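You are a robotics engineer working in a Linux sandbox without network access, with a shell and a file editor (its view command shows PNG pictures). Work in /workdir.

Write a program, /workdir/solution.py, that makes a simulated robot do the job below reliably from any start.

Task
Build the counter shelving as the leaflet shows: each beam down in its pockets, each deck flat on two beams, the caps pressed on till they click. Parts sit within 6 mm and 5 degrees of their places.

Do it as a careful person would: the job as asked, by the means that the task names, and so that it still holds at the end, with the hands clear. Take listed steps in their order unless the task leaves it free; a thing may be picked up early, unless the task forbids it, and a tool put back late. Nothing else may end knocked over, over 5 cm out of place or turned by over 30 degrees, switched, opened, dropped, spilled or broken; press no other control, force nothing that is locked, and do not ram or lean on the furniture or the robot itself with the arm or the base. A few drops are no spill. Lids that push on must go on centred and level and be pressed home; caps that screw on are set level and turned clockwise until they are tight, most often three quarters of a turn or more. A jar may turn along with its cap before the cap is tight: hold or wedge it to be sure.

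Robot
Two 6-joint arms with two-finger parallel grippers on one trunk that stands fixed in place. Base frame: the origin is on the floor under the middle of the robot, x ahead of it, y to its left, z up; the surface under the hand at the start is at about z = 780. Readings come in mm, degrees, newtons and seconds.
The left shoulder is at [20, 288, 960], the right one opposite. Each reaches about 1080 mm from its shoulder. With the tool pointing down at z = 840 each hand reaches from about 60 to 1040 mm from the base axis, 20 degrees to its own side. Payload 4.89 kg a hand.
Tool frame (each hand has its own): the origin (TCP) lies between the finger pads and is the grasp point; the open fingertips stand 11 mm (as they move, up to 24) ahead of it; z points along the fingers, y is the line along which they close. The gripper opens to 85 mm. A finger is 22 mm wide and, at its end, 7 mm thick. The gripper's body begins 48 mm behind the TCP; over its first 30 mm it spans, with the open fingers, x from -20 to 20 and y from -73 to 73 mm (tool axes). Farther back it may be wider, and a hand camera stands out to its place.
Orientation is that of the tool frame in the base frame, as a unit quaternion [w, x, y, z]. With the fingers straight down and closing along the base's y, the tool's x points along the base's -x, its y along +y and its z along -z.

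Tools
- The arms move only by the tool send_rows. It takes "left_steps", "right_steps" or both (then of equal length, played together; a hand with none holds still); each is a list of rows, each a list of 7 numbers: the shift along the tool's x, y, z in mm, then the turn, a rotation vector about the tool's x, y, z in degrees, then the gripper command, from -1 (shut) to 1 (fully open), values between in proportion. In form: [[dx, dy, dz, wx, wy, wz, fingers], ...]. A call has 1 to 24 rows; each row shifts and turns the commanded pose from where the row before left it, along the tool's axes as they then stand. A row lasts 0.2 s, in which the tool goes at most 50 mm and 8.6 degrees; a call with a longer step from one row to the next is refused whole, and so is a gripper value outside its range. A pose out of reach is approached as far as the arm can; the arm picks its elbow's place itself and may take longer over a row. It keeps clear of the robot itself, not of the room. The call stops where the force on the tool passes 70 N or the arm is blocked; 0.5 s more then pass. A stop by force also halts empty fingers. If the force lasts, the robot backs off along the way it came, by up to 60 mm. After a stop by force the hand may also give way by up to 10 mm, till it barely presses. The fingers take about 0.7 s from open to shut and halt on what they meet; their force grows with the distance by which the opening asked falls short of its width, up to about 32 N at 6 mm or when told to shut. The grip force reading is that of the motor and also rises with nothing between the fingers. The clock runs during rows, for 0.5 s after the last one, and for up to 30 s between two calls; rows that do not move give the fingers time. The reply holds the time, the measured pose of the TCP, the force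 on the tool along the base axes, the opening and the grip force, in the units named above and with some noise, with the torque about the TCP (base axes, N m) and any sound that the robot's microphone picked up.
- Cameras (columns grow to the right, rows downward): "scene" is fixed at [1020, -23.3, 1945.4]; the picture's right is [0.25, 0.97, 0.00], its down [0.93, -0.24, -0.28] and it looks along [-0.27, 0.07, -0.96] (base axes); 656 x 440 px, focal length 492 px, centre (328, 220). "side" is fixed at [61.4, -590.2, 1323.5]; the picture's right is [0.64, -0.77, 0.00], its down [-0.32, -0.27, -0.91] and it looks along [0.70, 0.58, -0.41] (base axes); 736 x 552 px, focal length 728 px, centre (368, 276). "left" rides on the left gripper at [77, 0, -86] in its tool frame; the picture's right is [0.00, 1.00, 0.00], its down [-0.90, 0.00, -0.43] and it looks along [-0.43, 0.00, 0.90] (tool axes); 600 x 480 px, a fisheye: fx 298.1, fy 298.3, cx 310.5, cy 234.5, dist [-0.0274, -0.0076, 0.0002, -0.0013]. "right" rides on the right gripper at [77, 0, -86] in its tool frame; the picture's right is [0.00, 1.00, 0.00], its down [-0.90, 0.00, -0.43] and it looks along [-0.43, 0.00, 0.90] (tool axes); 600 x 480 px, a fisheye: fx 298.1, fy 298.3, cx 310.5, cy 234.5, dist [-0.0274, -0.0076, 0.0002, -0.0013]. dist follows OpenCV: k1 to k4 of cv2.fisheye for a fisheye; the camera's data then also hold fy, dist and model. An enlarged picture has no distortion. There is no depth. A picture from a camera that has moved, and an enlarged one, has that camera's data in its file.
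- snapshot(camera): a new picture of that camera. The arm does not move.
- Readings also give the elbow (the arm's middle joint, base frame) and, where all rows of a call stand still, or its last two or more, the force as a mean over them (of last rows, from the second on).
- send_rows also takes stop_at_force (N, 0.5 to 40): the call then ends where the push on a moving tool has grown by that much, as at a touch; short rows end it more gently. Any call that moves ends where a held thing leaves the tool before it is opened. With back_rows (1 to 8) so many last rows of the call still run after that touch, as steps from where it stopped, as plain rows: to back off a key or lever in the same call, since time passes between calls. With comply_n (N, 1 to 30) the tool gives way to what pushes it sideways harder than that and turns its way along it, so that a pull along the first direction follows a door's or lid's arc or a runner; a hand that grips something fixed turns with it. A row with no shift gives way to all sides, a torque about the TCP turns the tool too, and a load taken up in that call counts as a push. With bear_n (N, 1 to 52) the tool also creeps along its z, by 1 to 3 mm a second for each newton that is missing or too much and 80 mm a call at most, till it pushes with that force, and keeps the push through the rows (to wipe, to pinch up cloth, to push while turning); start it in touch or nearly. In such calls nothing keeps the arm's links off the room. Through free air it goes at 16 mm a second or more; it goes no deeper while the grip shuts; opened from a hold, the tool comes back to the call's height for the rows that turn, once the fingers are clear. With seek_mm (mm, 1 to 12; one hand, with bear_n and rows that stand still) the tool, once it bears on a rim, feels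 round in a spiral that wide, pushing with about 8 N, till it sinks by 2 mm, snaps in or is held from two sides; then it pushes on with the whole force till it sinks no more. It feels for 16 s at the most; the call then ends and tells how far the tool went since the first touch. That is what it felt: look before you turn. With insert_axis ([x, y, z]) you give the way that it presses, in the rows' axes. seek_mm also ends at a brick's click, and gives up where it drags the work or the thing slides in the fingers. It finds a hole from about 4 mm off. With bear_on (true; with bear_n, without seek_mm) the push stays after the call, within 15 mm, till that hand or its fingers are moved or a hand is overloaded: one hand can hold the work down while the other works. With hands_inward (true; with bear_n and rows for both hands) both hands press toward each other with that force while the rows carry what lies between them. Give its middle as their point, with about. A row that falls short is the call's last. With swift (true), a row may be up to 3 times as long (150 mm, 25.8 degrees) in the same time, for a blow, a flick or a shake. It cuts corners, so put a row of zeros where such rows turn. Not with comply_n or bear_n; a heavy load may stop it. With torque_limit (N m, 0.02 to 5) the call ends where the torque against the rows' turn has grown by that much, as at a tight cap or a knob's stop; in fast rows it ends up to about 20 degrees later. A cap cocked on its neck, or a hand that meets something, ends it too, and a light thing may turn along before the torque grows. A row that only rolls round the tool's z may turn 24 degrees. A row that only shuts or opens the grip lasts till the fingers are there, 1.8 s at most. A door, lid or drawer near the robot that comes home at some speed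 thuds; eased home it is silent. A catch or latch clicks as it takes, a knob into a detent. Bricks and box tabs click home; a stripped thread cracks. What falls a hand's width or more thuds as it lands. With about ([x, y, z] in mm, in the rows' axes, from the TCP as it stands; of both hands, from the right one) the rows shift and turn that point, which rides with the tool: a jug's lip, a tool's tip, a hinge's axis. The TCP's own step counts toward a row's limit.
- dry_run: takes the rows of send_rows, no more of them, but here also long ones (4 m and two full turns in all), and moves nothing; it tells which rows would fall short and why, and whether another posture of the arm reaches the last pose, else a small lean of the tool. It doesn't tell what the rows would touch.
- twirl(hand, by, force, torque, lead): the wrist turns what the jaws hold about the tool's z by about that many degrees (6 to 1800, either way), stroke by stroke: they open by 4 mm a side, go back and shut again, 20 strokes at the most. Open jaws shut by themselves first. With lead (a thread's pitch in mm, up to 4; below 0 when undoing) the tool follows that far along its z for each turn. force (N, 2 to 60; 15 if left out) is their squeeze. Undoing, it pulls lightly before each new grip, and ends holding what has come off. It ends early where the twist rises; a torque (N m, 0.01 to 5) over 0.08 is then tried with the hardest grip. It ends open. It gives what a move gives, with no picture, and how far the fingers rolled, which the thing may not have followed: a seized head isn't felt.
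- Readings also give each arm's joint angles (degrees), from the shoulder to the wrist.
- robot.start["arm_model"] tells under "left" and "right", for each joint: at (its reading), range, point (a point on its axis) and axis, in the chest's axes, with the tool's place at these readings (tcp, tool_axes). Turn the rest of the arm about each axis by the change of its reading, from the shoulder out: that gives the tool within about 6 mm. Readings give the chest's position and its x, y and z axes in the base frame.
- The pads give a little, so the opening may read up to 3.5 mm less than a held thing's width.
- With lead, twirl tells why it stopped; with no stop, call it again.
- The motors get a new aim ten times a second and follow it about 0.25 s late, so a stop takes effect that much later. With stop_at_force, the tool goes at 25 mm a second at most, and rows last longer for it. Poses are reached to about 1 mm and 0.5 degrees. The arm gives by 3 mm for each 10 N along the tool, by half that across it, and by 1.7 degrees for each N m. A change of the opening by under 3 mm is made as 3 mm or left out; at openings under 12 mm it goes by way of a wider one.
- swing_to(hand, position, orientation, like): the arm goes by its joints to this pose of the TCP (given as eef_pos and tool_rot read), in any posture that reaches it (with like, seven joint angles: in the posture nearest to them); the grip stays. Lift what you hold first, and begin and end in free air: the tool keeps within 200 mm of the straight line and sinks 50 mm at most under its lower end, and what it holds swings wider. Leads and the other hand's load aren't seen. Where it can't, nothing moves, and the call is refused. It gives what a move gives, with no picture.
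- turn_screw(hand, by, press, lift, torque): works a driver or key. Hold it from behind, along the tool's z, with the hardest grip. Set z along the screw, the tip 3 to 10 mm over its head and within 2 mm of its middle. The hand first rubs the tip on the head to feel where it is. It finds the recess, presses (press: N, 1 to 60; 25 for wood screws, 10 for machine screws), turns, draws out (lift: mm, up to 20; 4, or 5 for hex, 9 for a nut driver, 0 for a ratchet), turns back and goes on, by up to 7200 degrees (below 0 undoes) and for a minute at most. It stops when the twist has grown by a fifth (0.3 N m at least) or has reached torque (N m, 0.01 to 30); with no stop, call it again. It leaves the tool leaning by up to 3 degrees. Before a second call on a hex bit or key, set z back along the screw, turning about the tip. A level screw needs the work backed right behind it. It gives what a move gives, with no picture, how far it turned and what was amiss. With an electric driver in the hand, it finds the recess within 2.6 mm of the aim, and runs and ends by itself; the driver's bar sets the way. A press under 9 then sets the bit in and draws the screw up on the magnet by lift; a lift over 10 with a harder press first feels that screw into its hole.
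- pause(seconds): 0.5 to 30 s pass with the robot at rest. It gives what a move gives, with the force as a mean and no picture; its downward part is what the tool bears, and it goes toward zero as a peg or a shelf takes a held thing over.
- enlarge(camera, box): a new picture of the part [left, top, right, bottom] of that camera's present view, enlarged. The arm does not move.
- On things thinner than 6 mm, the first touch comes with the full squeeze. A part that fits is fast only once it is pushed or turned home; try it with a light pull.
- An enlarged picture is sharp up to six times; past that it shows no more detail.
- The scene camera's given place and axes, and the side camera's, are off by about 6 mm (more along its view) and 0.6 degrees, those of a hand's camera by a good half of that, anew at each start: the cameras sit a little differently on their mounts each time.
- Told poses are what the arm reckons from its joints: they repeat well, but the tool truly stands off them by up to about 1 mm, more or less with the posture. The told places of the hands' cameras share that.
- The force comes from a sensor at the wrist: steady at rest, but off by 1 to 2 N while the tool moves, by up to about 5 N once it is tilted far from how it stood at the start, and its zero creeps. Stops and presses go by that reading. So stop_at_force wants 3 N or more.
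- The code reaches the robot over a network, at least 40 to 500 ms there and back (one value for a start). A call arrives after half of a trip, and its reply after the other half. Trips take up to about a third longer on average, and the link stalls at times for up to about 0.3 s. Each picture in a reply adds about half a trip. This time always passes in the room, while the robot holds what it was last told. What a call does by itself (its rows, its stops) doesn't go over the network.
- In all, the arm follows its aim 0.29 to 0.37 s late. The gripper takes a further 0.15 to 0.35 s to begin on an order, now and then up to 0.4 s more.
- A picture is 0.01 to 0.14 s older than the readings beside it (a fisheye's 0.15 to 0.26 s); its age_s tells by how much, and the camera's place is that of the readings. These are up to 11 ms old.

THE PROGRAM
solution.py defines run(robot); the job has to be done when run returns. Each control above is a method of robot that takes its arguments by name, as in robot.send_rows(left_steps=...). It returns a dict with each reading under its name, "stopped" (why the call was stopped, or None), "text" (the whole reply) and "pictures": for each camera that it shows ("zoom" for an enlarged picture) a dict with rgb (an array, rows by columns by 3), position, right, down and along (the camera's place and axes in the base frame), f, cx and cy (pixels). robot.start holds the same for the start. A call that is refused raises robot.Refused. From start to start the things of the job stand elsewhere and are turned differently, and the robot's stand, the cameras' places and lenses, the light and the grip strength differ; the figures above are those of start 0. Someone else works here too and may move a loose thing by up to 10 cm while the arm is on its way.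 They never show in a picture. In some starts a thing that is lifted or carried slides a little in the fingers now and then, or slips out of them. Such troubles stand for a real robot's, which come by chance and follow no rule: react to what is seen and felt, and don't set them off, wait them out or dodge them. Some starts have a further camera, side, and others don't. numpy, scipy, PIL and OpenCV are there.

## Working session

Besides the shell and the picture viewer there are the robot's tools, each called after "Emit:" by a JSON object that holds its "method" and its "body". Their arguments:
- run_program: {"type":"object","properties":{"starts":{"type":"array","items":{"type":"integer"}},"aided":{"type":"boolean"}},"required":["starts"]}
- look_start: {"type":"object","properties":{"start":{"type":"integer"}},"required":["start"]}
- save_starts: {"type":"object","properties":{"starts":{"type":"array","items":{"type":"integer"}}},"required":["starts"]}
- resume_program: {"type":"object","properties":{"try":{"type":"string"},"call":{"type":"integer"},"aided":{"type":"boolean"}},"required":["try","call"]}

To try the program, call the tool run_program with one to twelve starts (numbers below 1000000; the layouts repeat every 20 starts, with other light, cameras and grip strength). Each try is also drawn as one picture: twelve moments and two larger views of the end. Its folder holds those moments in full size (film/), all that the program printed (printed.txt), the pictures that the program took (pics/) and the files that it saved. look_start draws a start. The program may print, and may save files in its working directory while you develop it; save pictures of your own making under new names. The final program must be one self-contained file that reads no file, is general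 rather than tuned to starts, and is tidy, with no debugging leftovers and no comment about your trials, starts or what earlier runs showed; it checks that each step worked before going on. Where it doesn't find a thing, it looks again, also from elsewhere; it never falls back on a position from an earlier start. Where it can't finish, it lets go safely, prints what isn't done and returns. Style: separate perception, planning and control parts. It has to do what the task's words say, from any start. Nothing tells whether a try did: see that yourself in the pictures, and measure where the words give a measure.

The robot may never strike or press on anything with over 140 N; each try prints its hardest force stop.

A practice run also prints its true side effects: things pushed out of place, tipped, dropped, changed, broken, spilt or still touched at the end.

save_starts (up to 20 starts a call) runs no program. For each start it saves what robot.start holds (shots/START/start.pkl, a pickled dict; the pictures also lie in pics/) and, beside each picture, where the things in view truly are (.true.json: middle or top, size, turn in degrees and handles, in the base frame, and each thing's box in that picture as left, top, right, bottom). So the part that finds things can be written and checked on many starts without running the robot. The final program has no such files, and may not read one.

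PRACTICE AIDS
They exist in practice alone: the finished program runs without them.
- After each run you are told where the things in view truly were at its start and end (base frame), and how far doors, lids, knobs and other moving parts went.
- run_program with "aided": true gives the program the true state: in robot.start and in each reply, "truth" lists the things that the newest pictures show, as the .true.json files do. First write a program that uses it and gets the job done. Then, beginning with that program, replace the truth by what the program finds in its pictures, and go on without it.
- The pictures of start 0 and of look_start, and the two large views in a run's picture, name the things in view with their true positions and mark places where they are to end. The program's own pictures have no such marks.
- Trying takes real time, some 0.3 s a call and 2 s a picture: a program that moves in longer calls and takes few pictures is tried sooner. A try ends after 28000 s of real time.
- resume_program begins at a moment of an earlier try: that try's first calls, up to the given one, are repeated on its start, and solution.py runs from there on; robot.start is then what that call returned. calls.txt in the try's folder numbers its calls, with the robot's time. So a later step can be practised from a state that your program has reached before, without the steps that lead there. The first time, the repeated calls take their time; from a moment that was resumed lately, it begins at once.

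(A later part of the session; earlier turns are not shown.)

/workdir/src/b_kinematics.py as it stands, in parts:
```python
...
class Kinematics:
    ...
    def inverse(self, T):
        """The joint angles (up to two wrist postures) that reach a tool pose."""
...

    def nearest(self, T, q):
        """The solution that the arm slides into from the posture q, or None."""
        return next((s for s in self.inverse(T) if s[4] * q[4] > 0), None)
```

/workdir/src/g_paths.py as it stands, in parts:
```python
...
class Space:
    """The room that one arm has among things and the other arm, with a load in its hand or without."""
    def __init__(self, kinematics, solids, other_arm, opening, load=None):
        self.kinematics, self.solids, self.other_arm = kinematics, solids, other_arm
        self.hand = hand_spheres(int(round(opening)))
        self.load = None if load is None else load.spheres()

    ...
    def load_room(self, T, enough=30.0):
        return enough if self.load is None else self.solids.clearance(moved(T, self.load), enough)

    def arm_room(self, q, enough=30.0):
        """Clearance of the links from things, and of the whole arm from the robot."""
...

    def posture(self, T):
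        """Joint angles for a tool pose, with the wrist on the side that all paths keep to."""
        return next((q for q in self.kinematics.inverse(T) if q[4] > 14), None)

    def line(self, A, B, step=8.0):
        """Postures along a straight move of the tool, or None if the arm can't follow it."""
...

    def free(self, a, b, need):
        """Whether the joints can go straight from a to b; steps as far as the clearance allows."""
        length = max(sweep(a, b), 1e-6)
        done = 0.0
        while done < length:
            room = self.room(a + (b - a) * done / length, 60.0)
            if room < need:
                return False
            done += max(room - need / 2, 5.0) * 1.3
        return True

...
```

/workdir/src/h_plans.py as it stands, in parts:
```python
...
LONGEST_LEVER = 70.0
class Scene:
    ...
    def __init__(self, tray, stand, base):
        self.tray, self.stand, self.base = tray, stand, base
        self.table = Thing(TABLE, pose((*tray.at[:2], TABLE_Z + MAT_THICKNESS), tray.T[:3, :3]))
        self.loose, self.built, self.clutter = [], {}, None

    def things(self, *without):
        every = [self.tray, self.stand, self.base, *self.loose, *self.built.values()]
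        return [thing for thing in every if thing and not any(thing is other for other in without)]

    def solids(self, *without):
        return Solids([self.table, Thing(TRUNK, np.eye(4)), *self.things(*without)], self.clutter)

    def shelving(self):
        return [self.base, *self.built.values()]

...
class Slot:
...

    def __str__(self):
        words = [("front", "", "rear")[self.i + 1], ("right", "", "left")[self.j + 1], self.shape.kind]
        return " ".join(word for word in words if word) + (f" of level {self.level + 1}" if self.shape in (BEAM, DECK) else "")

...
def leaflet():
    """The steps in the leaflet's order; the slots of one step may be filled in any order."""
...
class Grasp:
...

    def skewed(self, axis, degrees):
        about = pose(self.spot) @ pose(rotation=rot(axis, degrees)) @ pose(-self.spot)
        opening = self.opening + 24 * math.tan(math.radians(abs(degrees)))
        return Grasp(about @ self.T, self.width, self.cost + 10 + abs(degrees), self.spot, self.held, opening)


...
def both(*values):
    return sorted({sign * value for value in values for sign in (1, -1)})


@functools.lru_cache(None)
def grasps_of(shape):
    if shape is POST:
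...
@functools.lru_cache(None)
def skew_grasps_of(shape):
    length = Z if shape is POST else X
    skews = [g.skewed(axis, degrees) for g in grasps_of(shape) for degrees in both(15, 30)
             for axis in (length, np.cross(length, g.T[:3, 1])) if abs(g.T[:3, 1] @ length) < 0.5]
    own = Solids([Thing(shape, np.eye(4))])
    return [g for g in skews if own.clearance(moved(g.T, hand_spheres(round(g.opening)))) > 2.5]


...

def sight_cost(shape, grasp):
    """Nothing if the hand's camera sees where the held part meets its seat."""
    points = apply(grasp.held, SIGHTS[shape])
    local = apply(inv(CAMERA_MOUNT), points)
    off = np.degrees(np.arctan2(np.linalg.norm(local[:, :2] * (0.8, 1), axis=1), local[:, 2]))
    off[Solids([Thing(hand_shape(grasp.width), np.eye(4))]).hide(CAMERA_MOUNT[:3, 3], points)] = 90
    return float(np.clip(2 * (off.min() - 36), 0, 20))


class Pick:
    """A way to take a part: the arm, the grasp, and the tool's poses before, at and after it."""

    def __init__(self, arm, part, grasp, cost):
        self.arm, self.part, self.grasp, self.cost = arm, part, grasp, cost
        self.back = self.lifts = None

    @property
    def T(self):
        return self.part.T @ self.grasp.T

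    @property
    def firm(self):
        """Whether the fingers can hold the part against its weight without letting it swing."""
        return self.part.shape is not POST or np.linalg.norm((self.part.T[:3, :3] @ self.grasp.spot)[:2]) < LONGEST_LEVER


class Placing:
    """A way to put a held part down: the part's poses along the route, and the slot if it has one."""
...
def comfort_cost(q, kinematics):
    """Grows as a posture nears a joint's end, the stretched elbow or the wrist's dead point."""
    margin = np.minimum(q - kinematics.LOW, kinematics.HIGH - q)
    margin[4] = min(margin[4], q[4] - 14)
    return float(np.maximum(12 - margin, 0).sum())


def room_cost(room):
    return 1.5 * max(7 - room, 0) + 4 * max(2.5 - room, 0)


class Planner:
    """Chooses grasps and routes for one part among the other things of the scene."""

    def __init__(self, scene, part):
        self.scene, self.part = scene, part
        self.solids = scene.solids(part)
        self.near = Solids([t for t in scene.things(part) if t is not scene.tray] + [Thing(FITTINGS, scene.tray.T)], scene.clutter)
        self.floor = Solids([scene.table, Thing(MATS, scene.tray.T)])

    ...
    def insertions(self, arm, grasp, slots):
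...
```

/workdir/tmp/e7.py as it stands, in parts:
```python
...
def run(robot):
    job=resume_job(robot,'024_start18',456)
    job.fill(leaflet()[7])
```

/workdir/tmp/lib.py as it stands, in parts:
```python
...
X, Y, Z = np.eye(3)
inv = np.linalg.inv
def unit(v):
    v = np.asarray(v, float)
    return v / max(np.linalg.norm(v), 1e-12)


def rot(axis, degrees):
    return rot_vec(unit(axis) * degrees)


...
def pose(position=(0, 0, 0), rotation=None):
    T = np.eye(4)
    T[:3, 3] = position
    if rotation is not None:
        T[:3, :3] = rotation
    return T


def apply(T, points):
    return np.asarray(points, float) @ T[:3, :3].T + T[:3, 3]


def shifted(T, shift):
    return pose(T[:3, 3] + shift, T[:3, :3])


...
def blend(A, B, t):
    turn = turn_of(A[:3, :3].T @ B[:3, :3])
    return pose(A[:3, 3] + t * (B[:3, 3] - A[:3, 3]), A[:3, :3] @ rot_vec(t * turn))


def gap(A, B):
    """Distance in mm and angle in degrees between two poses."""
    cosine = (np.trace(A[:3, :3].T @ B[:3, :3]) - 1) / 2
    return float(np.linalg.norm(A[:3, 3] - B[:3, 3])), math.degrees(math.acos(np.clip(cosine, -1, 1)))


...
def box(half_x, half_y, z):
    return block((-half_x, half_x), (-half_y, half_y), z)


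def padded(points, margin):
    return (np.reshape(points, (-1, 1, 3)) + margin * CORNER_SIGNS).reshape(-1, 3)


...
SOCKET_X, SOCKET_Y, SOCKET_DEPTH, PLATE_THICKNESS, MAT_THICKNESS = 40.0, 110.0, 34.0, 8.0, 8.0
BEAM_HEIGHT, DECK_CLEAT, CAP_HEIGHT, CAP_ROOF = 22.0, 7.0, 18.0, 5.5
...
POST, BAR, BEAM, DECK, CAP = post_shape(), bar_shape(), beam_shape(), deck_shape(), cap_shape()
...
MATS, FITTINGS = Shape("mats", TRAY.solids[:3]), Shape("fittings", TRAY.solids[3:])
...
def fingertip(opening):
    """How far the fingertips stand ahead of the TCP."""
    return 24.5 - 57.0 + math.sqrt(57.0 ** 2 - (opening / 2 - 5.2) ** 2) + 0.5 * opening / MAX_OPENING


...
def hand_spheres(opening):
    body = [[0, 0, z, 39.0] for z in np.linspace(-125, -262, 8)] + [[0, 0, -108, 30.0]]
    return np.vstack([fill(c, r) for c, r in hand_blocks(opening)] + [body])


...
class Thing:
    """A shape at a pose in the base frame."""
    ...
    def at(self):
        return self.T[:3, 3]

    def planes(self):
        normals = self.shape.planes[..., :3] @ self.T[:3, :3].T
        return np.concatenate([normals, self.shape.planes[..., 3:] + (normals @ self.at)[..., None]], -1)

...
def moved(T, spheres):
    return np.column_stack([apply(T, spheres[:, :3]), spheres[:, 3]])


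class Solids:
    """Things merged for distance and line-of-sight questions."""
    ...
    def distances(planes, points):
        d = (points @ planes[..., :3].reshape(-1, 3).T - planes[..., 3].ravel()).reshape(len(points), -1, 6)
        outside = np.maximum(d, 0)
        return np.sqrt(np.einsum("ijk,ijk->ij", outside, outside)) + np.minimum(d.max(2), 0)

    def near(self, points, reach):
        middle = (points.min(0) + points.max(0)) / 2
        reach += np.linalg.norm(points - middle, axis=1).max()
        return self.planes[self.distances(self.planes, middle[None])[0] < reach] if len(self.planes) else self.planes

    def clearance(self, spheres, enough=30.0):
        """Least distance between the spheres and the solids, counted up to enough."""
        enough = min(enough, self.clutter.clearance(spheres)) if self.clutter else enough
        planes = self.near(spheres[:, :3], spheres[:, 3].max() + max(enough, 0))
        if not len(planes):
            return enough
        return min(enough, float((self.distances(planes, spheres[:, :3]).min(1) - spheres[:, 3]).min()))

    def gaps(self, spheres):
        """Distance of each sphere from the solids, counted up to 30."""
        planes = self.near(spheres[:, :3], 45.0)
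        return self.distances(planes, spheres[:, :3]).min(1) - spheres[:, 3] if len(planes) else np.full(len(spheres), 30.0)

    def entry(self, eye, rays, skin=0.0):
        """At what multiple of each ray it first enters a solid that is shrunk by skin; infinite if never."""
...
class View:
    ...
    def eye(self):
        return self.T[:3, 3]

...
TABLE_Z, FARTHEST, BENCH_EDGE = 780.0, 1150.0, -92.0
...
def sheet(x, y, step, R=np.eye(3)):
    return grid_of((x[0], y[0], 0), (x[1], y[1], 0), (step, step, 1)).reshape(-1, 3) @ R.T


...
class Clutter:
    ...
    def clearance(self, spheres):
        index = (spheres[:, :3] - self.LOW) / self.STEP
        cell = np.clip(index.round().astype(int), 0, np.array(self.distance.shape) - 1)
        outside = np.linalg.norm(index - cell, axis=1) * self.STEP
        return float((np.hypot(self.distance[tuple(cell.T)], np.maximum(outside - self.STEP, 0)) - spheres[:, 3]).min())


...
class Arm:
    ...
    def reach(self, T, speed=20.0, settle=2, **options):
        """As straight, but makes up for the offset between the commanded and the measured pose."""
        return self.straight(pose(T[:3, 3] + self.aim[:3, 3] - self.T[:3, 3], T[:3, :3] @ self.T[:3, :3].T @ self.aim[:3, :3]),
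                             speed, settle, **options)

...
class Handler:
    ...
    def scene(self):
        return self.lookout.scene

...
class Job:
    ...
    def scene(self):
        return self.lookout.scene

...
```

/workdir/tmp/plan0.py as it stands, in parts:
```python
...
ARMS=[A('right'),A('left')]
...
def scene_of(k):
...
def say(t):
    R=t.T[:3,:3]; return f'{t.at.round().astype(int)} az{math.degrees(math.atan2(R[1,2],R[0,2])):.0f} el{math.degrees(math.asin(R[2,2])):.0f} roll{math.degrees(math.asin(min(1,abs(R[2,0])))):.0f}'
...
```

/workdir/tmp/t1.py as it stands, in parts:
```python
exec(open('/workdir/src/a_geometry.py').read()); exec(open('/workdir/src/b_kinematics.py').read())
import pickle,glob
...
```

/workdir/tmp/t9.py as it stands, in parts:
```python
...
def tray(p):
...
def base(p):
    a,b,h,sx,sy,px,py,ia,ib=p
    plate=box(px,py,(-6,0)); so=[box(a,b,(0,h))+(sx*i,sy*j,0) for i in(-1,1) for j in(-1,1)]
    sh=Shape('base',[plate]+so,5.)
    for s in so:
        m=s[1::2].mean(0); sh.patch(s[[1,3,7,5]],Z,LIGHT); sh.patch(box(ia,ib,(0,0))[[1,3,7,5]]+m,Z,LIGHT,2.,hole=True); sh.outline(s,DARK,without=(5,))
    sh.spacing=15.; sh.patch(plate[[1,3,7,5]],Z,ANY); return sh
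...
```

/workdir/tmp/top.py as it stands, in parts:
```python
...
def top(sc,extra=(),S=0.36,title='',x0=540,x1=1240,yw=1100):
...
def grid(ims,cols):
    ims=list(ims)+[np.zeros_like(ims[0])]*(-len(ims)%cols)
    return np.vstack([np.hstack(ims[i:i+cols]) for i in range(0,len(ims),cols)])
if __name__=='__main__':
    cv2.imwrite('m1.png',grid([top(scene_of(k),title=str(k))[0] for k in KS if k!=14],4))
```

View /workdir/tmp/m1.png

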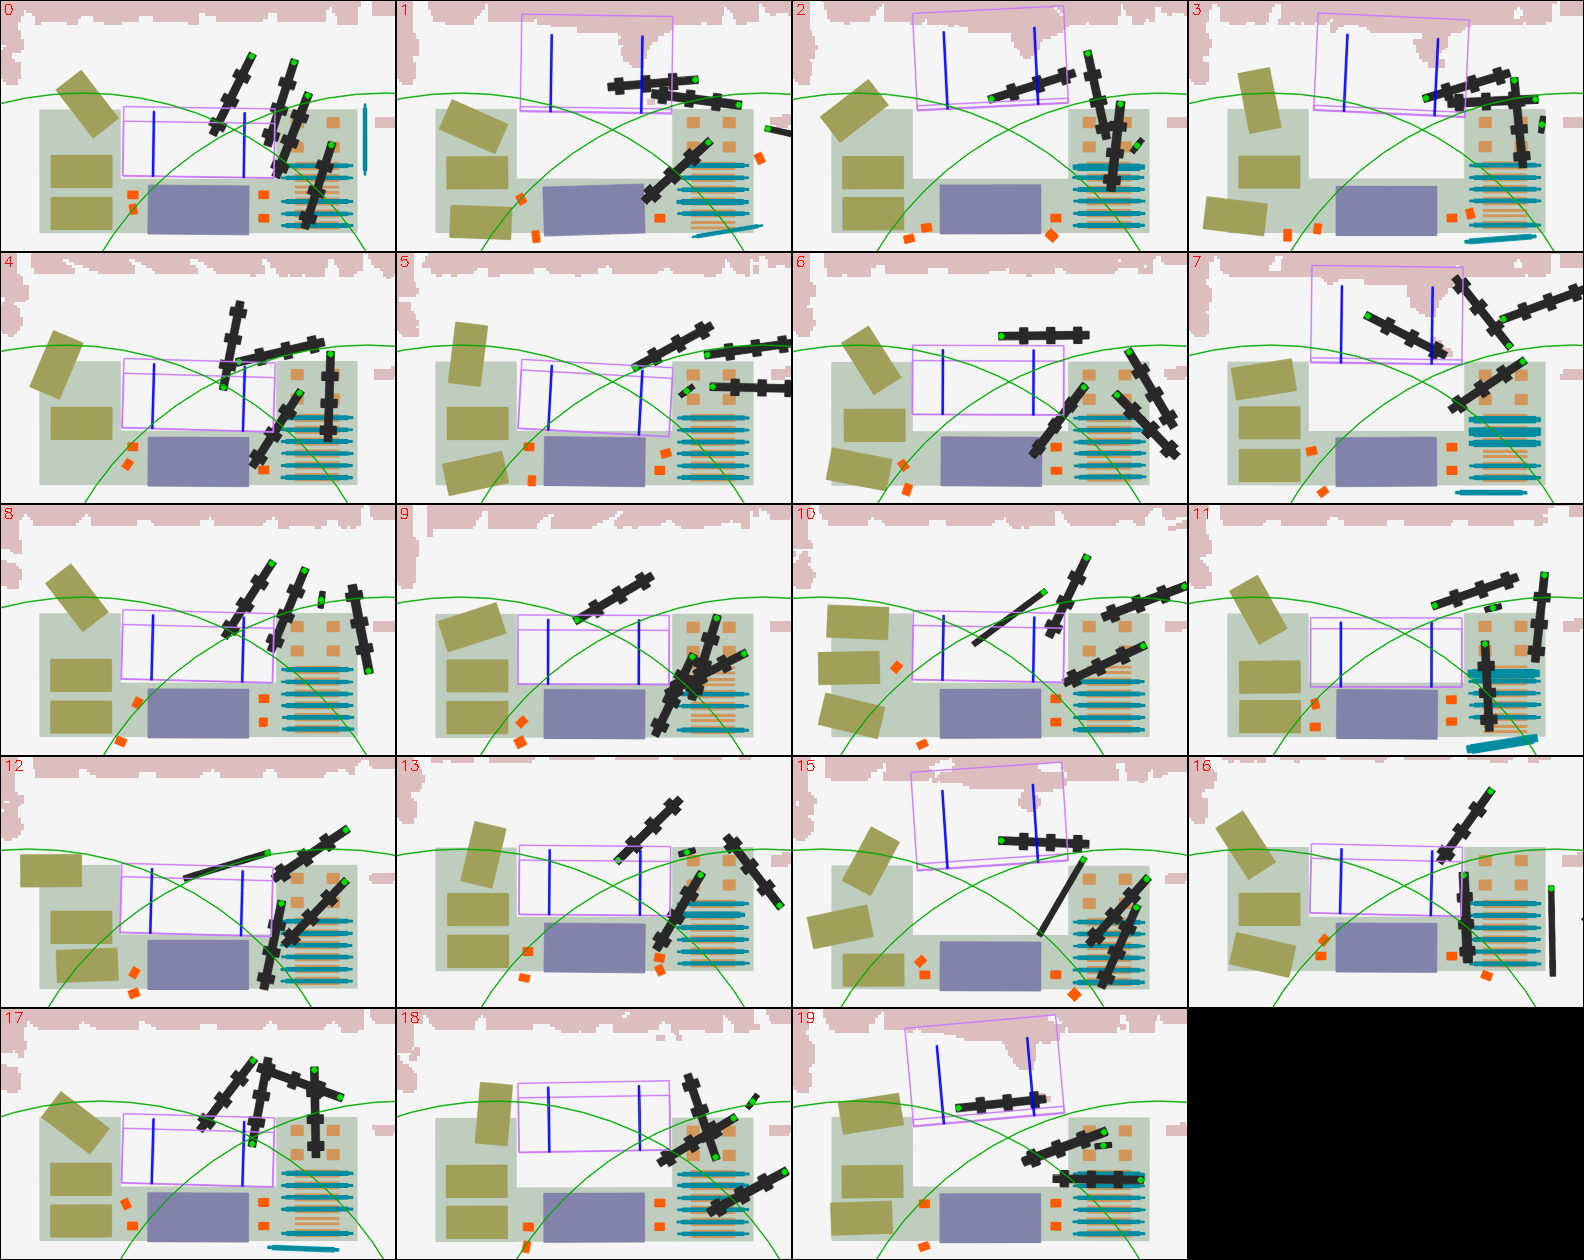

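```bash
cd /workdir
python3 - <<'E'
import re
p='src/g_paths.py'; s=open(p).read()
s=s.replace('''    def free(self, a, b, need):''','''    def exit(self, T, need=14.0):
        """The pose to which a short straight move leads from a tight place into the most room, up to need."""
        q = self.posture(T)
        best, most = T, need if q is None else self.room(q)
        least = min(most, 2.0) - 1
        back, home = -T[:3, 2], unit((self.kinematics.base * self.kinematics.flip - T[:3, 3]) * (1, 1, 0))
        for way in (back, Z, unit(back + Z), unit(back * (1, 1, 0) + 0.2 * Z), unit(home + Z), home, Y, -Y):
            for far in np.arange(6, 150, 6.0) if most < need else ():
                q = self.posture(shifted(T, far * way))
                room = least - 1 if q is None else self.room(q)
                if room > most + 1:
                    best, most = shifted(T, far * way), room
                if room < least or most >= need:
                    break
        return best

    def free(self, a, b, need):''')
open(p,'w').write(s)

p='src/h_plans.py'; s=open(p).read()
s=s.replace('''        self.loose, self.built, self.clutter = [], {}, None
''','''        self.loose, self.built, self.clutter = [], {}, None
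        self.failures = []
''')
s=s.replace('''    def shelving(self):''','''    def failure_cost(self, T):
        """Grows with each time that the hand has failed near this pose."""
        return sum(25 for distance, angle in (gap(T, F) for F in self.failures) if distance < 18 and angle < 22)

    def level_under(self, points):
        """Height of the mat or the table under points, or None if they aren't all well within one of them."""
        around = padded(points, 6) * (1, 1, 0) + (TABLE_Z + 4) * Z
        on_mat = Solids.distances(Thing(MATS, self.table.T).planes(), around).min(1) <= 0
        if apply(inv(self.table.T), around)[:, 0].min() < BENCH_EDGE + 20 or on_mat.any() != on_mat.all():
            return None
        return TABLE_Z + MAT_THICKNESS * on_mat.all()

    def shelving(self):''')
s=s.replace('''    def __str__(self):
        words''','''    def __eq__(self, other):
        return str(self) == str(other)

    def __hash__(self):
        return hash(str(self))

    def __str__(self):
        words''')
i=s.index('class Planner:')
s=s[:i]+'''RESTING = {POST: [(rot(X, s * 90), 7.0) for s in (1, -1)] + [(rot(Y, s * 90), 22.0) for s in (1, -1)],
           BEAM: [(np.eye(3), 11.0)] + [(rot(X, s * 90), 4.0) for s in (1, -1)], DECK: [(np.eye(3), DECK_CLEAT)],
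           CAP: [(np.eye(3), 9.0)] + [(rot(axis, s * 90), height) for axis, height in ((X, 10.0), (Y, 13.0)) for s in (1, -1)]}


class Planner:
    """Chooses grasps and routes for one part among the other things of the scene."""

    def __init__(self, scene, part, arms, slots):
        self.scene, self.part, self.arms, self.slots = scene, part, arms, slots
        self.solids, self.fixed = scene.solids(part), scene.solids(part, *scene.loose)
        self.near = Solids([t for t in scene.things(part) if t is not scene.tray] + [Thing(FITTINGS, scene.tray.T)], scene.clutter)
        self.floor = Solids([scene.table, Thing(MATS, scene.tray.T)])
        self.insertions = {}

    def supposing(self, T):
        """The same planner, were the part to lie at another pose."""
        other = copy.copy(self)
        other.part = Thing(self.part.shape, T)
        return other

    def space(self, arm, opening, load=None):
        return Space(arm.kinematics, self.solids, arm.parked_other, opening, load)

    def hand_room(self, T, opening):
        """The hand's clearance, where a finger's width over the table is as good as plenty."""
        hand = moved(T, hand_spheres(round(opening)))
        low = self.floor.clearance(hand, 10)
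        return min(self.near.clearance(hand, 10), 10 if low > 1 else low - 1)

    def reachable(self, grasps):
        """Yields a pick for each grasp that an arm can reach and shut."""
        for grasp in grasps:
            T = self.part.T @ grasp.T
            if T[2, 2] > 0.1 or T[2, 3] - 100 * T[2, 2] < TABLE_Z + 40 or not grasp.firm(self.part):
                continue
            postures = [(arm, arm.kinematics.posture(T)) for arm in self.arms]
            postures = [(arm, q) for arm, q in postures if q is not None]
            room = self.hand_room(T, grasp.opening) if postures else -1
            room = min(room, self.hand_room(T, grasp.width)) if room > 0.5 else room
            if room > 0.5:
                cost = grasp.cost + room_cost(room) + 8 * max(0.6 + T[2, 2], 0) + self.scene.failure_cost(T)
                yield from (Pick(arm, self.part, grasp, cost + comfort_cost(q, arm.kinematics)) for arm, q in postures)

    def picks(self, grasps):
        return sorted(self.reachable(grasps), key=lambda pick: pick.cost)

    def complete(self, pick):
        """Finds the way to the grasp and the way out with the part. Tells whether there are such."""
        if pick.lifts is None:
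            space, T = self.space(pick.arm, pick.grasp.opening), pick.T
            ways = [-T[:3, 2], unit(Z - T[:3, 2] - (Z @ T[:3, 1]) * T[:3, 1])]
            pick.back = next((70 * way for way in ways if self.passable(space, [T, shifted(T, 70 * way)], pick.grasp.opening, 0.5)), None)
            pick.lifts = [] if pick.back is None else self.way_out(pick, self.solids)
            if pick.back is not None and not pick.lifts:
                pick.lifts, pick.cost = self.way_out(pick, self.fixed), pick.cost + 40
        return bool(pick.lifts)

    def passable(self, space, poses, opening, need):
        """Whether the arm can follow straight lines through tool poses with that much room for the hand."""
        for A, B in zip(poses, poses[1:]):
            postures = space.line(A, B, 12.0)
            if postures is None or min(space.arm_room(q) for q in postures[::3] + postures[-1:]) < 3:
                return False
            if any(self.hand_room(blend(A, B, t), opening) < need for t in np.linspace(0, 1, len(postures))):
                return False
        return True

    def way_out(self, pick, obstacles):
        """Tool poses that bring the part from where it lies, past the obstacles, into free air."""
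        T, grasp = pick.T, pick.grasp
        load = Thing(self.part.shape, grasp.held)
        space, body = self.space(pick.arm, grasp.width, load), moved(T, load.spheres())
        need = min(obstacles.clearance(body), 0) - 1.0
        if need < -9:
            return []

        @functools.lru_cache(None)
        def clear(a, b):
            shifts = np.linspace((*a, 0), (*b, 0), 2 + int(math.dist(a, b) / 8))[:0:-1]
            return all(obstacles.clearance(body + shift, 5) > need for shift in shifts)

        home = unit((pick.arm.shoulder - T[:3, 3]) * (1, 1, 0))
        along = (T @ grasp.held)[:3, 2 if self.part.shape is POST else 0]
        along = along * np.sign(along @ (T[:3, 3] - (T @ grasp.held)[:3, 3] - 100 * T[:3, 2]))
        routes = [[60 * Z], [15 * Z, 60 * Z + 25 * home], [10 * Z, 50 * Z + 60 * home]]
        for far in (30, 70, 120, 180, 250):
            for way in (along, home, -Y, Y, unit(home - Y), unit(home + Y)):
                routes += [[up * Z, up * Z + far * way, 60 * Z + far * way + 20 * home] for up in (4, 18, 45)]
        for route in routes:
            poses, corners = [shifted(T, shift) for shift in route], [(0, 0, 0), *map(tuple, route)]
            if all(map(clear, corners, corners[1:])) and space.load_room(poses[-1], 10) > 8 \\
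                    and self.passable(space, [T, *poses], grasp.width, 0.3):
                pick.cost += 0.04 * np.linalg.norm(route[-1])
                return poses
        return []

    def placing(self, arm, grasp, poses, cost, slot=None):
        """The placing through these poses of the part, if hand and arm have room for it; else None."""
        tools, opening = [P @ inv(grasp.held) for P in poses], grasp.width + 12
        space = self.space(arm, opening)
        q = space.posture(tools[-1])
        room = -1 if q is None else self.hand_room(tools[-1], opening)
        if room < 1 or not self.passable(space, tools, grasp.width, 2.0 if slot else 0.5):
            return None
        if not self.passable(space, [tools[-1], tools[-1] @ pose(-30 * Z)], opening, 1):
            return None
        return Placing(poses, cost + room_cost(room) + comfort_cost(q, arm.kinematics) + self.scene.failure_cost(tools[-1]), slot)

    def insertion(self, arm, grasp):
        """The best way to build the part in with this grasp, or None."""
        if (arm, grasp) not in self.insertions:
            found = []
            for rank, slot in enumerate(self.slots):
                seat = self.scene.seat(slot)
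                for symmetry, route in itertools.product(slot.shape.symmetries, slot.routes()):
                    poses = [shifted(seat, self.scene.base.T[:3, :3] @ shift) @ symmetry for shift in route]
                    found.append(self.placing(arm, grasp, poses, 7 * rank + sight_cost(slot.shape, grasp), slot))
            self.insertions[arm, grasp] = min(filter(None, found), key=lambda placing: placing.cost, default=None)
        return self.insertions[arm, grasp]

    def direct(self, grasps, limit=np.inf):
        """The best pick whose grasp also builds the part in, with the cost of both, or None."""
        best = None
        for pick in self.picks(grasps):
            if pick.cost + sight_cost(self.part.shape, pick.grasp) < limit:
                placing = self.insertion(pick.arm, pick.grasp)
                if placing and pick.cost + placing.cost < limit and self.complete(pick) and pick.cost + placing.cost < limit:
                    best, limit = pick, pick.cost + placing.cost
        return best and (limit, best)

    def free_places(self, near, room):
        """Yields the poses in which the part can rest with room around it, nearest first."""
        shape, shelving = self.part.shape, Solids(self.scene.shelving())
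        spots = sheet((560, 940), (self.scene.tray.at[1] - 700, self.scene.tray.at[1] + 700), 45)
        for spot in sorted(spots, key=lambda spot: np.linalg.norm((spot - near)[:2])):
            if self.near.clearance(np.array([[*spot[:2], TABLE_Z + 16, 6.0]])) < room:
                continue
            for (R, height), yaw in itertools.product(RESTING[shape], range(0, 360, 30)):
                T = pose(spot + height * Z, rot(Z, yaw) @ R)
                level = self.scene.level_under(apply(T, shape.solids[0]))
                if level:
                    body = moved(shifted(T, level * Z), shape.spheres)
                    if self.near.clearance(body) >= room and shelving.clearance(body, 80) >= 3 * room:
                        yield shifted(T, level * Z)

    def put_downs(self, arm, grasp, near):
        """Yields ways to lay the part down with this grasp."""
        for room in (24, 8):
            for T in self.free_places(near, room):
                placing = self.placing(arm, grasp, [shifted(T, 45 * Z), T], 0.0)
                if placing and placing.cost < 15:
                    yield placing

    def staging(self, arm, grasp, near):
        """The put-down after which the part is best taken again to be built in, or None."""
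        best, lowest = None, np.inf
        for count, placing in enumerate(itertools.islice(self.put_downs(arm, grasp, near), 0, 200, 5)):
            plan = self.supposing(placing.poses[-1]).direct(grasps_of(self.part.shape), min(lowest, 70)) if self.slots else None
            cost = plan[0] if plan else 100 - 20 * placing.poses[-1][2, 2]
            if cost < lowest:
                best, lowest = placing, cost
            if lowest < 25 + 2 * count:
                break
        return best

    def removal(self):
        """The best pick after which the part can be laid down elsewhere, with its cost, or None."""
        for grasps in (grasps_of, skew_grasps_of):
            picks = (pick for pick in self.picks(grasps(self.part.shape))[:40] if self.complete(pick))
            for pick in sorted(itertools.islice(picks, 6), key=lambda pick: pick.cost):
                if any(self.put_downs(pick.arm, pick.grasp, pick.part.at)):
                    return pick.cost, pick
        return None
'''
s=s.replace('''    @property
    def firm(self):
        """Whether the fingers can hold the part against its weight without letting it swing."""
        return self.part.shape is not POST or np.linalg.norm((self.part.T[:3, :3] @ self.grasp.spot)[:2]) < LONGEST_LEVER

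''','')
s=s.replace('''        return self.part.T @ self.grasp.T

class''','''        return self.part.T @ self.grasp.T


class''')
s=s.replace('''    def skewed(self''','''    def firm(self, part):
        """Whether the fingers can hold the part against its weight without letting it swing."""
        return part.shape is not POST or np.linalg.norm(part.T[:2, :3] @ self.spot) < LONGEST_LEVER

    def skewed(self''')
s=s.replace('''def skew_grasps_of(shape):
    length = Z if shape is POST else X
''','''def skew_grasps_of(shape):
    if shape is not POST:
        return []
    length = Z
''')
s=s.replace('''    length = Z
    skews = [g.skewed(axis, degrees) for g in grasps_of(shape) for degrees in both(15, 30)
             for axis in (length, np.cross(length, g.T[:3, 1])) if abs(g.T[:3, 1] @ length) < 0.5]''','''    skews = [g.skewed(axis, degrees) for g in grasps_of(shape) for degrees in both(15) if abs(g.spot[2]) < LONGEST_LEVER
             for axis in (Z, np.cross(Z, g.T[:3, 1]))]''')
s=s.replace('''def sight_cost(''','''@functools.lru_cache(None)
def sight_cost(''')
open(p,'w').write(s)

p='src/b_kinematics.py'; s=open(p).read()
i=s.index('    def nearest(')
s=s[:i]+'''    def posture(self, T):
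        """Joint angles for a tool pose, with the wrist on the side that all paths keep to; None if out of reach."""
        return next((q for q in self.inverse(T) if q[4] > 14), None)
'''
open(p,'w').write(s)
p='src/g_paths.py'; s=open(p).read()
s=s.replace('''    def posture(self, T):
        """Joint angles for a tool pose, with the wrist on the side that all paths keep to."""
        return next((q for q in self.kinematics.inverse(T) if q[4] > 14), None)

''','')
s=s.replace('''        self.hand = hand_spheres(int(round(opening)))
''','''        self.posture, self.hand = kinematics.posture, hand_spheres(max(round(opening), 0))
''')
open(p,'w').write(s)
E
cat > src/h_shifts.py <<'E'


# ---------------------------------------------------------------- planning: drawing a part within reach

PRESS_SPOTS = {POST: [z * Z for z in both(0, 25, 50, 75, 95, 112)], BEAM: [x * X for x in both(0, 35, 70)], CAP: [0 * Z],
               DECK: [(x, y, 0) for x in both(30, 60) for y in both(0, 28)]}
GYRATION = {POST: 110.0, BEAM: 80.0, DECK: 70.0, CAP: 12.0}
FINGERTIP_CORNERS = np.vstack([box(11, 6.6, (fingertip(0),) * 2), box(7.5, 12.5, (fingertip(0) - 6,) * 2)])
DRAG_STEP = 15.0


class Drag:
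    """A way to draw a part along under the shut fingertips: the tool's poses, and where the part should end."""

    def __init__(self, arm, part, tools, end):
        self.arm, self.part, self.tools, self.end = arm, part, tools, end


def trailed(part, contact, step, count):
    """Yields the poses of a part that is drawn along by one point, step by step."""
    T, local = part.T, apply(inv(part.T), contact)
    for _ in range(count):
        point = apply(T, local)
        lever = (point - T[:3, 3]) * (1, 1, 0)
        turn = math.degrees(np.cross(lever, step)[2] / (GYRATION[part.shape] ** 2 + lever @ lever))
        T = pose(point + step, rot(Z, turn)) @ pose(-point) @ T
        yield T


class DragPlanner(Planner):
    """Finds how to draw a part that no grasp can lift toward a place where one can."""

    def marks(self, T):
        corners = self.part.shape.solids[0]
        return apply(T, corners[[0, 7]])[:, :2].ravel()

    def blocked(self, obstacles):
        """A test of whether the part, moved to another pose, runs into the obstacles."""
        spheres = self.part.shape.spheres[::1 + len(self.part.shape.spheres) // 90]
        slope = np.ptp(moved(self.part.T, spheres)[:, 2]) if self.part.shape is POST else 0.0
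        rise = (slope > 3) * min(slope, MAT_THICKNESS) * Z
        least = np.minimum(obstacles.gaps(moved(self.part.T, spheres)), 0) - 3
        return lambda T: (obstacles.gaps(moved(shifted(T, rise), spheres)) < least).any()

    def handy_poses(self, wanted=30):
        """The nearest poses from which the part can be lifted with ease."""
        part, blocked = self.part, self.blocked(self.fixed)
        grasps = [g for g in grasps_of(part.shape) if (part.T @ g.T)[2, 2] < -0.5 and g.firm(part)]
        grasps = sorted(grasps, key=lambda g: g.cost)[:90]
        poses = [pose(part.at + shift, rot(Z, yaw) @ part.T[:3, :3]) for shift in sheet((-320, 320), (-400, 400), 40) for yaw in range(-180, 180, 20)]
        poses.sort(key=lambda T: np.linalg.norm(self.marks(T) - self.marks(part.T)))

        def handy(T):
            if any(blocked(blend(part.T, T, t)) for t in (1, 0.5, 0.25, 0.75)):
                return False
            picks = self.supposing(T).reachable(grasps)
            return any(pick.cost - pick.grasp.cost < 3 and self.space(pick.arm, 0).hand_room(shifted(pick.T, 40 * Z)) > 12
                       and not blocked(shifted(T, 45 * Z)) for pick in picks)

        return list(itertools.islice(filter(handy, poses[:2500]), wanted))

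    def presses(self, arm, contact):
        """Tool poses that set a corner of the shut fingertips on a point, with their costs, best first."""
        outward = contact - arm.shoulder
        found, own = [], Solids([self.part])
        for swing, pitch, roll in itertools.product(range(-90, 91, 15), (18, 27, 38, 52, 70), both(15, 45, 75)):
            R = rot(Z, math.degrees(math.atan2(outward[1], outward[0])) + swing) @ rot(Y, pitch + 90) @ rot(Z, roll + 180)
            tips = FINGERTIP_CORNERS @ R.T
            T = pose(contact - tips[tips[:, 2].argmin()], R)
            q = arm.kinematics.posture(T)
            room = -1 if q is None or q[2] < 10 else self.hand_room(T, 0)
            if room > 2 and own.clearance(moved(T, hand_spheres(0)), 1) > -1.5 and self.space(arm, 0).arm_room(q) > 4:
                cost = 2 * room_cost(room) + comfort_cost(q, arm.kinematics) + 0.1 * abs(roll) + self.scene.failure_cost(T)
                found.append((cost + 0.1 * abs(pitch - 45), T))
        return sorted(found, key=lambda option: option[0])

    def strokes(self, contact, goals):
        """Straight draws of one point that bring the part nearer to the goals: the gain, step, count and end pose."""
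        blocked, crowded = self.blocked(self.fixed), self.blocked(self.solids)

        def remaining(T):
            return np.sort(np.linalg.norm(goals - self.marks(T), axis=1))[:4].mean() / math.sqrt(2)

        for bearing in range(0, 360, 15):
            step, toll, best = DRAG_STEP * rot(Z, bearing) @ X, 0.0, 5.0
            lever = (contact - self.part.at) @ unit(step)
            for count, T in enumerate(trailed(self.part, contact, step, 14), 1):
                gain = remaining(self.part.T) - remaining(T)
                if gain < best - 25 or blocked(T):
                    break
                toll += 4 * crowded(T) + 0.01 * max(-lever, 0)
                if gain - toll > best:
                    best = gain - toll
                    yield best, step, count, T

    def drag(self):
        """The draw that gains most, with its cost, or None."""
        goals = np.array([self.marks(T) for T in self.handy_poses()])
        options, best, lowest = [], None, np.inf
        for spot in PRESS_SPOTS[self.part.shape] if len(goals) else ():
            above = apply(self.part.T, spot) + 300 * Z
            contact = above - min(Solids([self.part]).entry(above, -Z[None])[0], 300) * Z
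            presses = sorted(((cost, arm, T) for arm in self.arms for cost, T in self.presses(arm, contact)), key=lambda press: press[0])
            presses = presses[:4] + presses[4::1 + len(presses) // 8]
            for gain, step, count, end in self.strokes(contact, goals) if presses else ():
                options += [(0.6 * cost - gain, arm, T, step, count, end) for cost, arm, T in presses]
        for cost, arm, T, step, count, end in sorted(options, key=lambda option: option[0]):
            tools = [shifted(T, k * step) for k in range(count + 1)]
            q = arm.kinematics.posture(tools[-1])
            if q is not None and q[2] > 10 and self.hand_room(tools[-1], 0) > 2 \
                    and self.passable(self.space(arm, 0), [shifted(T, 12 * Z), T, tools[-1], shifted(tools[-1], 12 * Z)], 0, 2):
                return cost, Drag(arm, self.part, tools, end)
        return None
E
cd tmp; cat > plan1.py <<'E'
from top import *
def job(k):
    sc=scene_of(k); msg=f'== {k}\n'; slots=leaflet()[0]; ims=[]; rng=np.random.default_rng(k)
    for it in range(14):
        if not slots: break
        t0=time.time(); posts=[t for t in sc.loose if t.shape is POST]; pls=[DragPlanner(sc,p,ARMS,slots) for p in posts]
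        best=lambda it: min(filter(None,it),key=lambda o:o[0],default=None)
        d=best(pl.direct(grasps_of(POST)) for pl in pls)
        if d:
            cost,pick=d; pl=pls[posts.index(pick.part)]; pc=pl.insertion(pick.arm,pick.grasp); g=pick.grasp
            msg+=f' direct {pick.arm.side[0]} z{g.spot[2]:.0f} c{pick.cost:.0f}+{pc.cost:.0f} {time.time()-t0:.0f}s;'
            sc.loose.remove(pick.part); slots.remove(pc.slot); sc.built[pc.slot]=Thing(POST,pc.poses[-1]); continue
        d=best(pl.removal() for pl in pls)
        if d:
            cost,pick=d; pl=pls[posts.index(pick.part)]; pc=pl.staging(pick.arm,pick.grasp,pick.part.at)
            msg+=f' STAGE {"skew" if pick.grasp not in grasps_of(POST) else ""} z{pick.grasp.spot[2]:.0f} c{cost:.0f} -> {say(Thing(POST,pc.poses[-1]))} {time.time()-t0:.0f}s;'
            ims.append(top(sc,[Thing(POST,pc.poses[-1])],title=f'{k} stage',S=.3)[0]); pick.part.T=pc.poses[-1]; continue
        d=best(pl.drag() for pl in pls)
        if not d: msg+=f' STUCK {[say(p) for p in posts]} {time.time()-t0:.0f}s'; break
        cost,dr=d; z=dr.tools[0][:3,2]
        msg+=f' DRAG {dr.arm.side[0]} c{cost:.0f} n{len(dr.tools)-1} az{math.degrees(math.atan2(z[1],z[0])):.0f} p{math.degrees(math.asin(-z[2])):.0f} {time.time()-t0:.0f}s;'
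        im,px=top(sc,[Thing(POST,dr.end)],title=f'{k} drag',S=.3); a,b,c=px([apply(dr.tools[0],22*Z),apply(dr.tools[-1],22*Z),apply(dr.tools[0],-120*Z)])
        cv2.line(im,tuple(a),tuple(b),(0,0,255),2,cv2.LINE_AA,4); cv2.line(im,tuple(a),tuple(c),(0,200,255),2,cv2.LINE_AA,4); ims.append(im)
        dr.part.T=dr.end
    return msg,ims
if __name__=='__main__':
    from multiprocessing import Pool
    cv2.setNumThreads(1); ims=[]
    for m,i in Pool(2).imap(job,[int(a) for a in sys.argv[1:]] or [k for k in KS if k!=14]): print(m,flush=True); ims+=i
    cv2.imwrite('m1.png',grid(ims,5))
E
export OMP_NUM_THREADS=1; time python3 plan1.py 0 1 4 6
```

```text
== 0
 direct r z-10 c8+0 2s; STAGE skew z-10 c34 -> [ 740 -421  787] az-30 el0 roll0 5s; direct r z-28 c10+15 1s; STAGE skew z-10 c32 -> [ 740 -421  787] az150 el0 roll0 2s; direct r z-10 c8+0 1s; DRAG r c-36 n9 az36 p38 7s; DRAG r c-24 n4 az-1 p38 6s; DRAG r c-47 n7 az52 p38 6s; DRAG r c-22 n4 az-0 p38 4s; STAGE  z-10 c8 -> [ 740 -421  787] az-30 el0 roll0 1s; direct r z-28 c10+8 1s;
== 1
 direct r z-28 c10+0 2s; STAGE  z-28 c12 -> [ 695 -515  802] az-120 el0 roll90 9s; direct r z-28 c7+11 1s; STAGE skew z-10 c73 -> [830 -20 787] az90 el0 roll0 2s; direct l z47 c14+0 1s; DRAG r c-66 n11 az-3 p38 5s; STAGE  z-10 c8 -> [830 -20 787] az90 el0 roll0 2s; direct l z47 c14+0 2s;
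== 4
 direct r z-28 c8+0 2s; direct l z47 c10+0 1s; STAGE skew z47 c38 -> [ 740 -426  787] az-0 el0 roll0 1s; direct r z-10 c8+0 0s; DRAG r c-37 n6 az67 p38 8s; DRAG r c-65 n8 az33 p38 4s; STAGE  z-10 c9 -> [ 740 -426  787] az-0 el0 roll0 4s; direct r z-10 c8+0 0s;
== 6
 direct r z0 c3+0 3s; direct r z47 c11+2 2s; direct r z47 c10+0 0s; STAGE skew z65 c48 -> [ 740 -468  787] az-150 el0 roll0 1s; direct r z-10 c8+0 0s;
real	0m45.094s
user	1m25.167s
sys	0m0.438s
```

```bash
cd /workdir/tmp; export OMP_NUM_THREADS=1; time python3 plan1.py 2 3 5 7 8 9 10 11 12 13 15 16 17 18 19 | sed -e 's/direct /d/g'
```

```text
== 2
 dr z0 c4+0 3s; dr z-28 c11+2 2s; dr z-19 c6+0 0s; DRAG r c-135 n14 az29 p52 7s; STAGE skew z-19 c34 -> [875 -20 787] az-90 el0 roll0 1s; dr z-10 c8+0 0s;
== 3
 dr z0 c4+0 1s; dr z-28 c12+0 0s; STAGE skew z-10 c73 -> [830  30 787] az90 el0 roll0 3s; dl z47 c14+0 1s; DRAG r c-72 n10 az-19 p38 5s; dr z-10 c8+0 0s;
== 5
 dr z-19 c7+0 2s; dr z-28 c10+0 1s; dr z-28 c10+10 0s; STAGE skew z-19 c35 -> [ 740 -425  787] az-0 el0 roll0 1s; dr z-10 c8+0 0s;
== 7
 dr z47 c11+0 2s; STAGE  z-10 c9 -> [830  29 787] az90 el0 roll0 2s; dl z47 c14+0 2s; DRAG r c-44 n7 az-19 p52 10s; STAGE  z-10 c8 -> [ 785 -466  787] az-120 el0 roll0 1s; dr z-28 c10+10 1s; STUCK ['[1010   46  787] az-117 el0 roll0'] 8s
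== 8
 dr z0 c4+0 2s; dr z56 c11+20 1s; STAGE skew z-19 c34 -> [ 740 -418  787] az-150 el0 roll0 8s; dr z-10 c8+0 1s; DRAG r c-23 n4 az33 p38 8s; DRAG r c-24 n5 az69 p38 7s; DRAG r c-52 n11 az16 p38 6s; STAGE skew z-10 c33 -> [ 740 -418  787] az30 el0 roll0 1s; dr z-10 c8+0 0s;
== 9
 dr z47 c10+0 2s; dl z56 c13+0 2s; dr z-19 c6+0 1s; DRAG r c-17 n11 az48 p52 7s; DRAG r c-41 n11 az66 p38 7s; dr z-19 c10+0 0s;
== 10
 dr z-19 c6+0 2s; dr z-10 c8+0 1s; DRAG r c-33 n13 az44 p38 16s; STAGE skew z-10 c70 -> [ 740 -526  802] az180 el0 roll90 4s; dr z0 c3+0 1s; DRAG r c-6 n6 az6 p38 5s; STAGE skew z47 c37 -> [ 740 -571  787] az30 el0 roll0 1s; dr z-10 c8+0 0s;
== 11
 dr z-19 c7+0 3s; dr z-28 c10+5 2s; dl z-10 c52+0 1s; DRAG r c-35 n7 az-8 p52 5s; dr z-19 c28+0 0s;
== 12
 dr z-19 c46+0 11s; dr z47 c51+7 13s; STAGE skew z-10 c32 -> [ 740 -572  787] az-30 el0 roll0 8s; dr z-28 c10+0 0s; STAGE skew z-55 c37 -> [ 740 -527  802] az180 el0 roll90 2s; dr z0 c3+0 1s;
== 13
 dr z-10 c14+0 1s; dl z47 c15+1 1s; STAGE  z-10 c9 -> [ 785 -469  787] az-30 el0 roll0 1s; dr z-28 c10+8 1s; DRAG r c-69 n14 az50 p38 8s; STAGE skew z-10 c33 -> [ 785 -424  787] az-0 el0 roll0 1s; dr z-10 c8+0 0s;
== 15
 dr z0 c3+0 2s; dr z-10 c10+0 1s; dr z-28 c13+0 0s; DRAG r c-65 n10 az54 p38 6s; STAGE skew z-19 c34 -> [ 875 -120  787] az-90 el0 roll0 1s; dr z-10 c8+0 0s;
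== 16
 dr z0 c3+0 2s; dl z47 c25+1 1s; DRAG r c-91 n12 az30 p38 30s; dr z47 c11+0 1s; STUCK ['[ 868 -590  794] az-46 el0 roll1'] 23s
== 17
 dr z-19 c46+0 2s; DRAG r c-37 n6 az102 p52 34s; DRAG r c-20 n7 az22 p52 32s; STAGE skew z-10 c38 -> [ 740 -326  787] az-0 el0 roll0 1s; dr z-10 c8+0 0s; STAGE  z-10 c9 -> [ 740 -326  787] az-0 el0 roll0 1s; dr z-10 c8+0 0s; STUCK ['[1001   69  789] az143 el1 roll1'] 7s
== 18
 dr z0 c4+0 5s; dr z-28 c13+1 3s; dr z-10 c14+0 2s; dr z47 c10+23 0s;
== 19
 dr z0 c4+0 4s; dr z-28 c7+1 2s; dr z-10 c18+0 1s; STUCK ['[976  20 787] az-84 el0 roll0'] 7s
real	3m5.037s
user	6m5.022s
sys	0m0.312s
```

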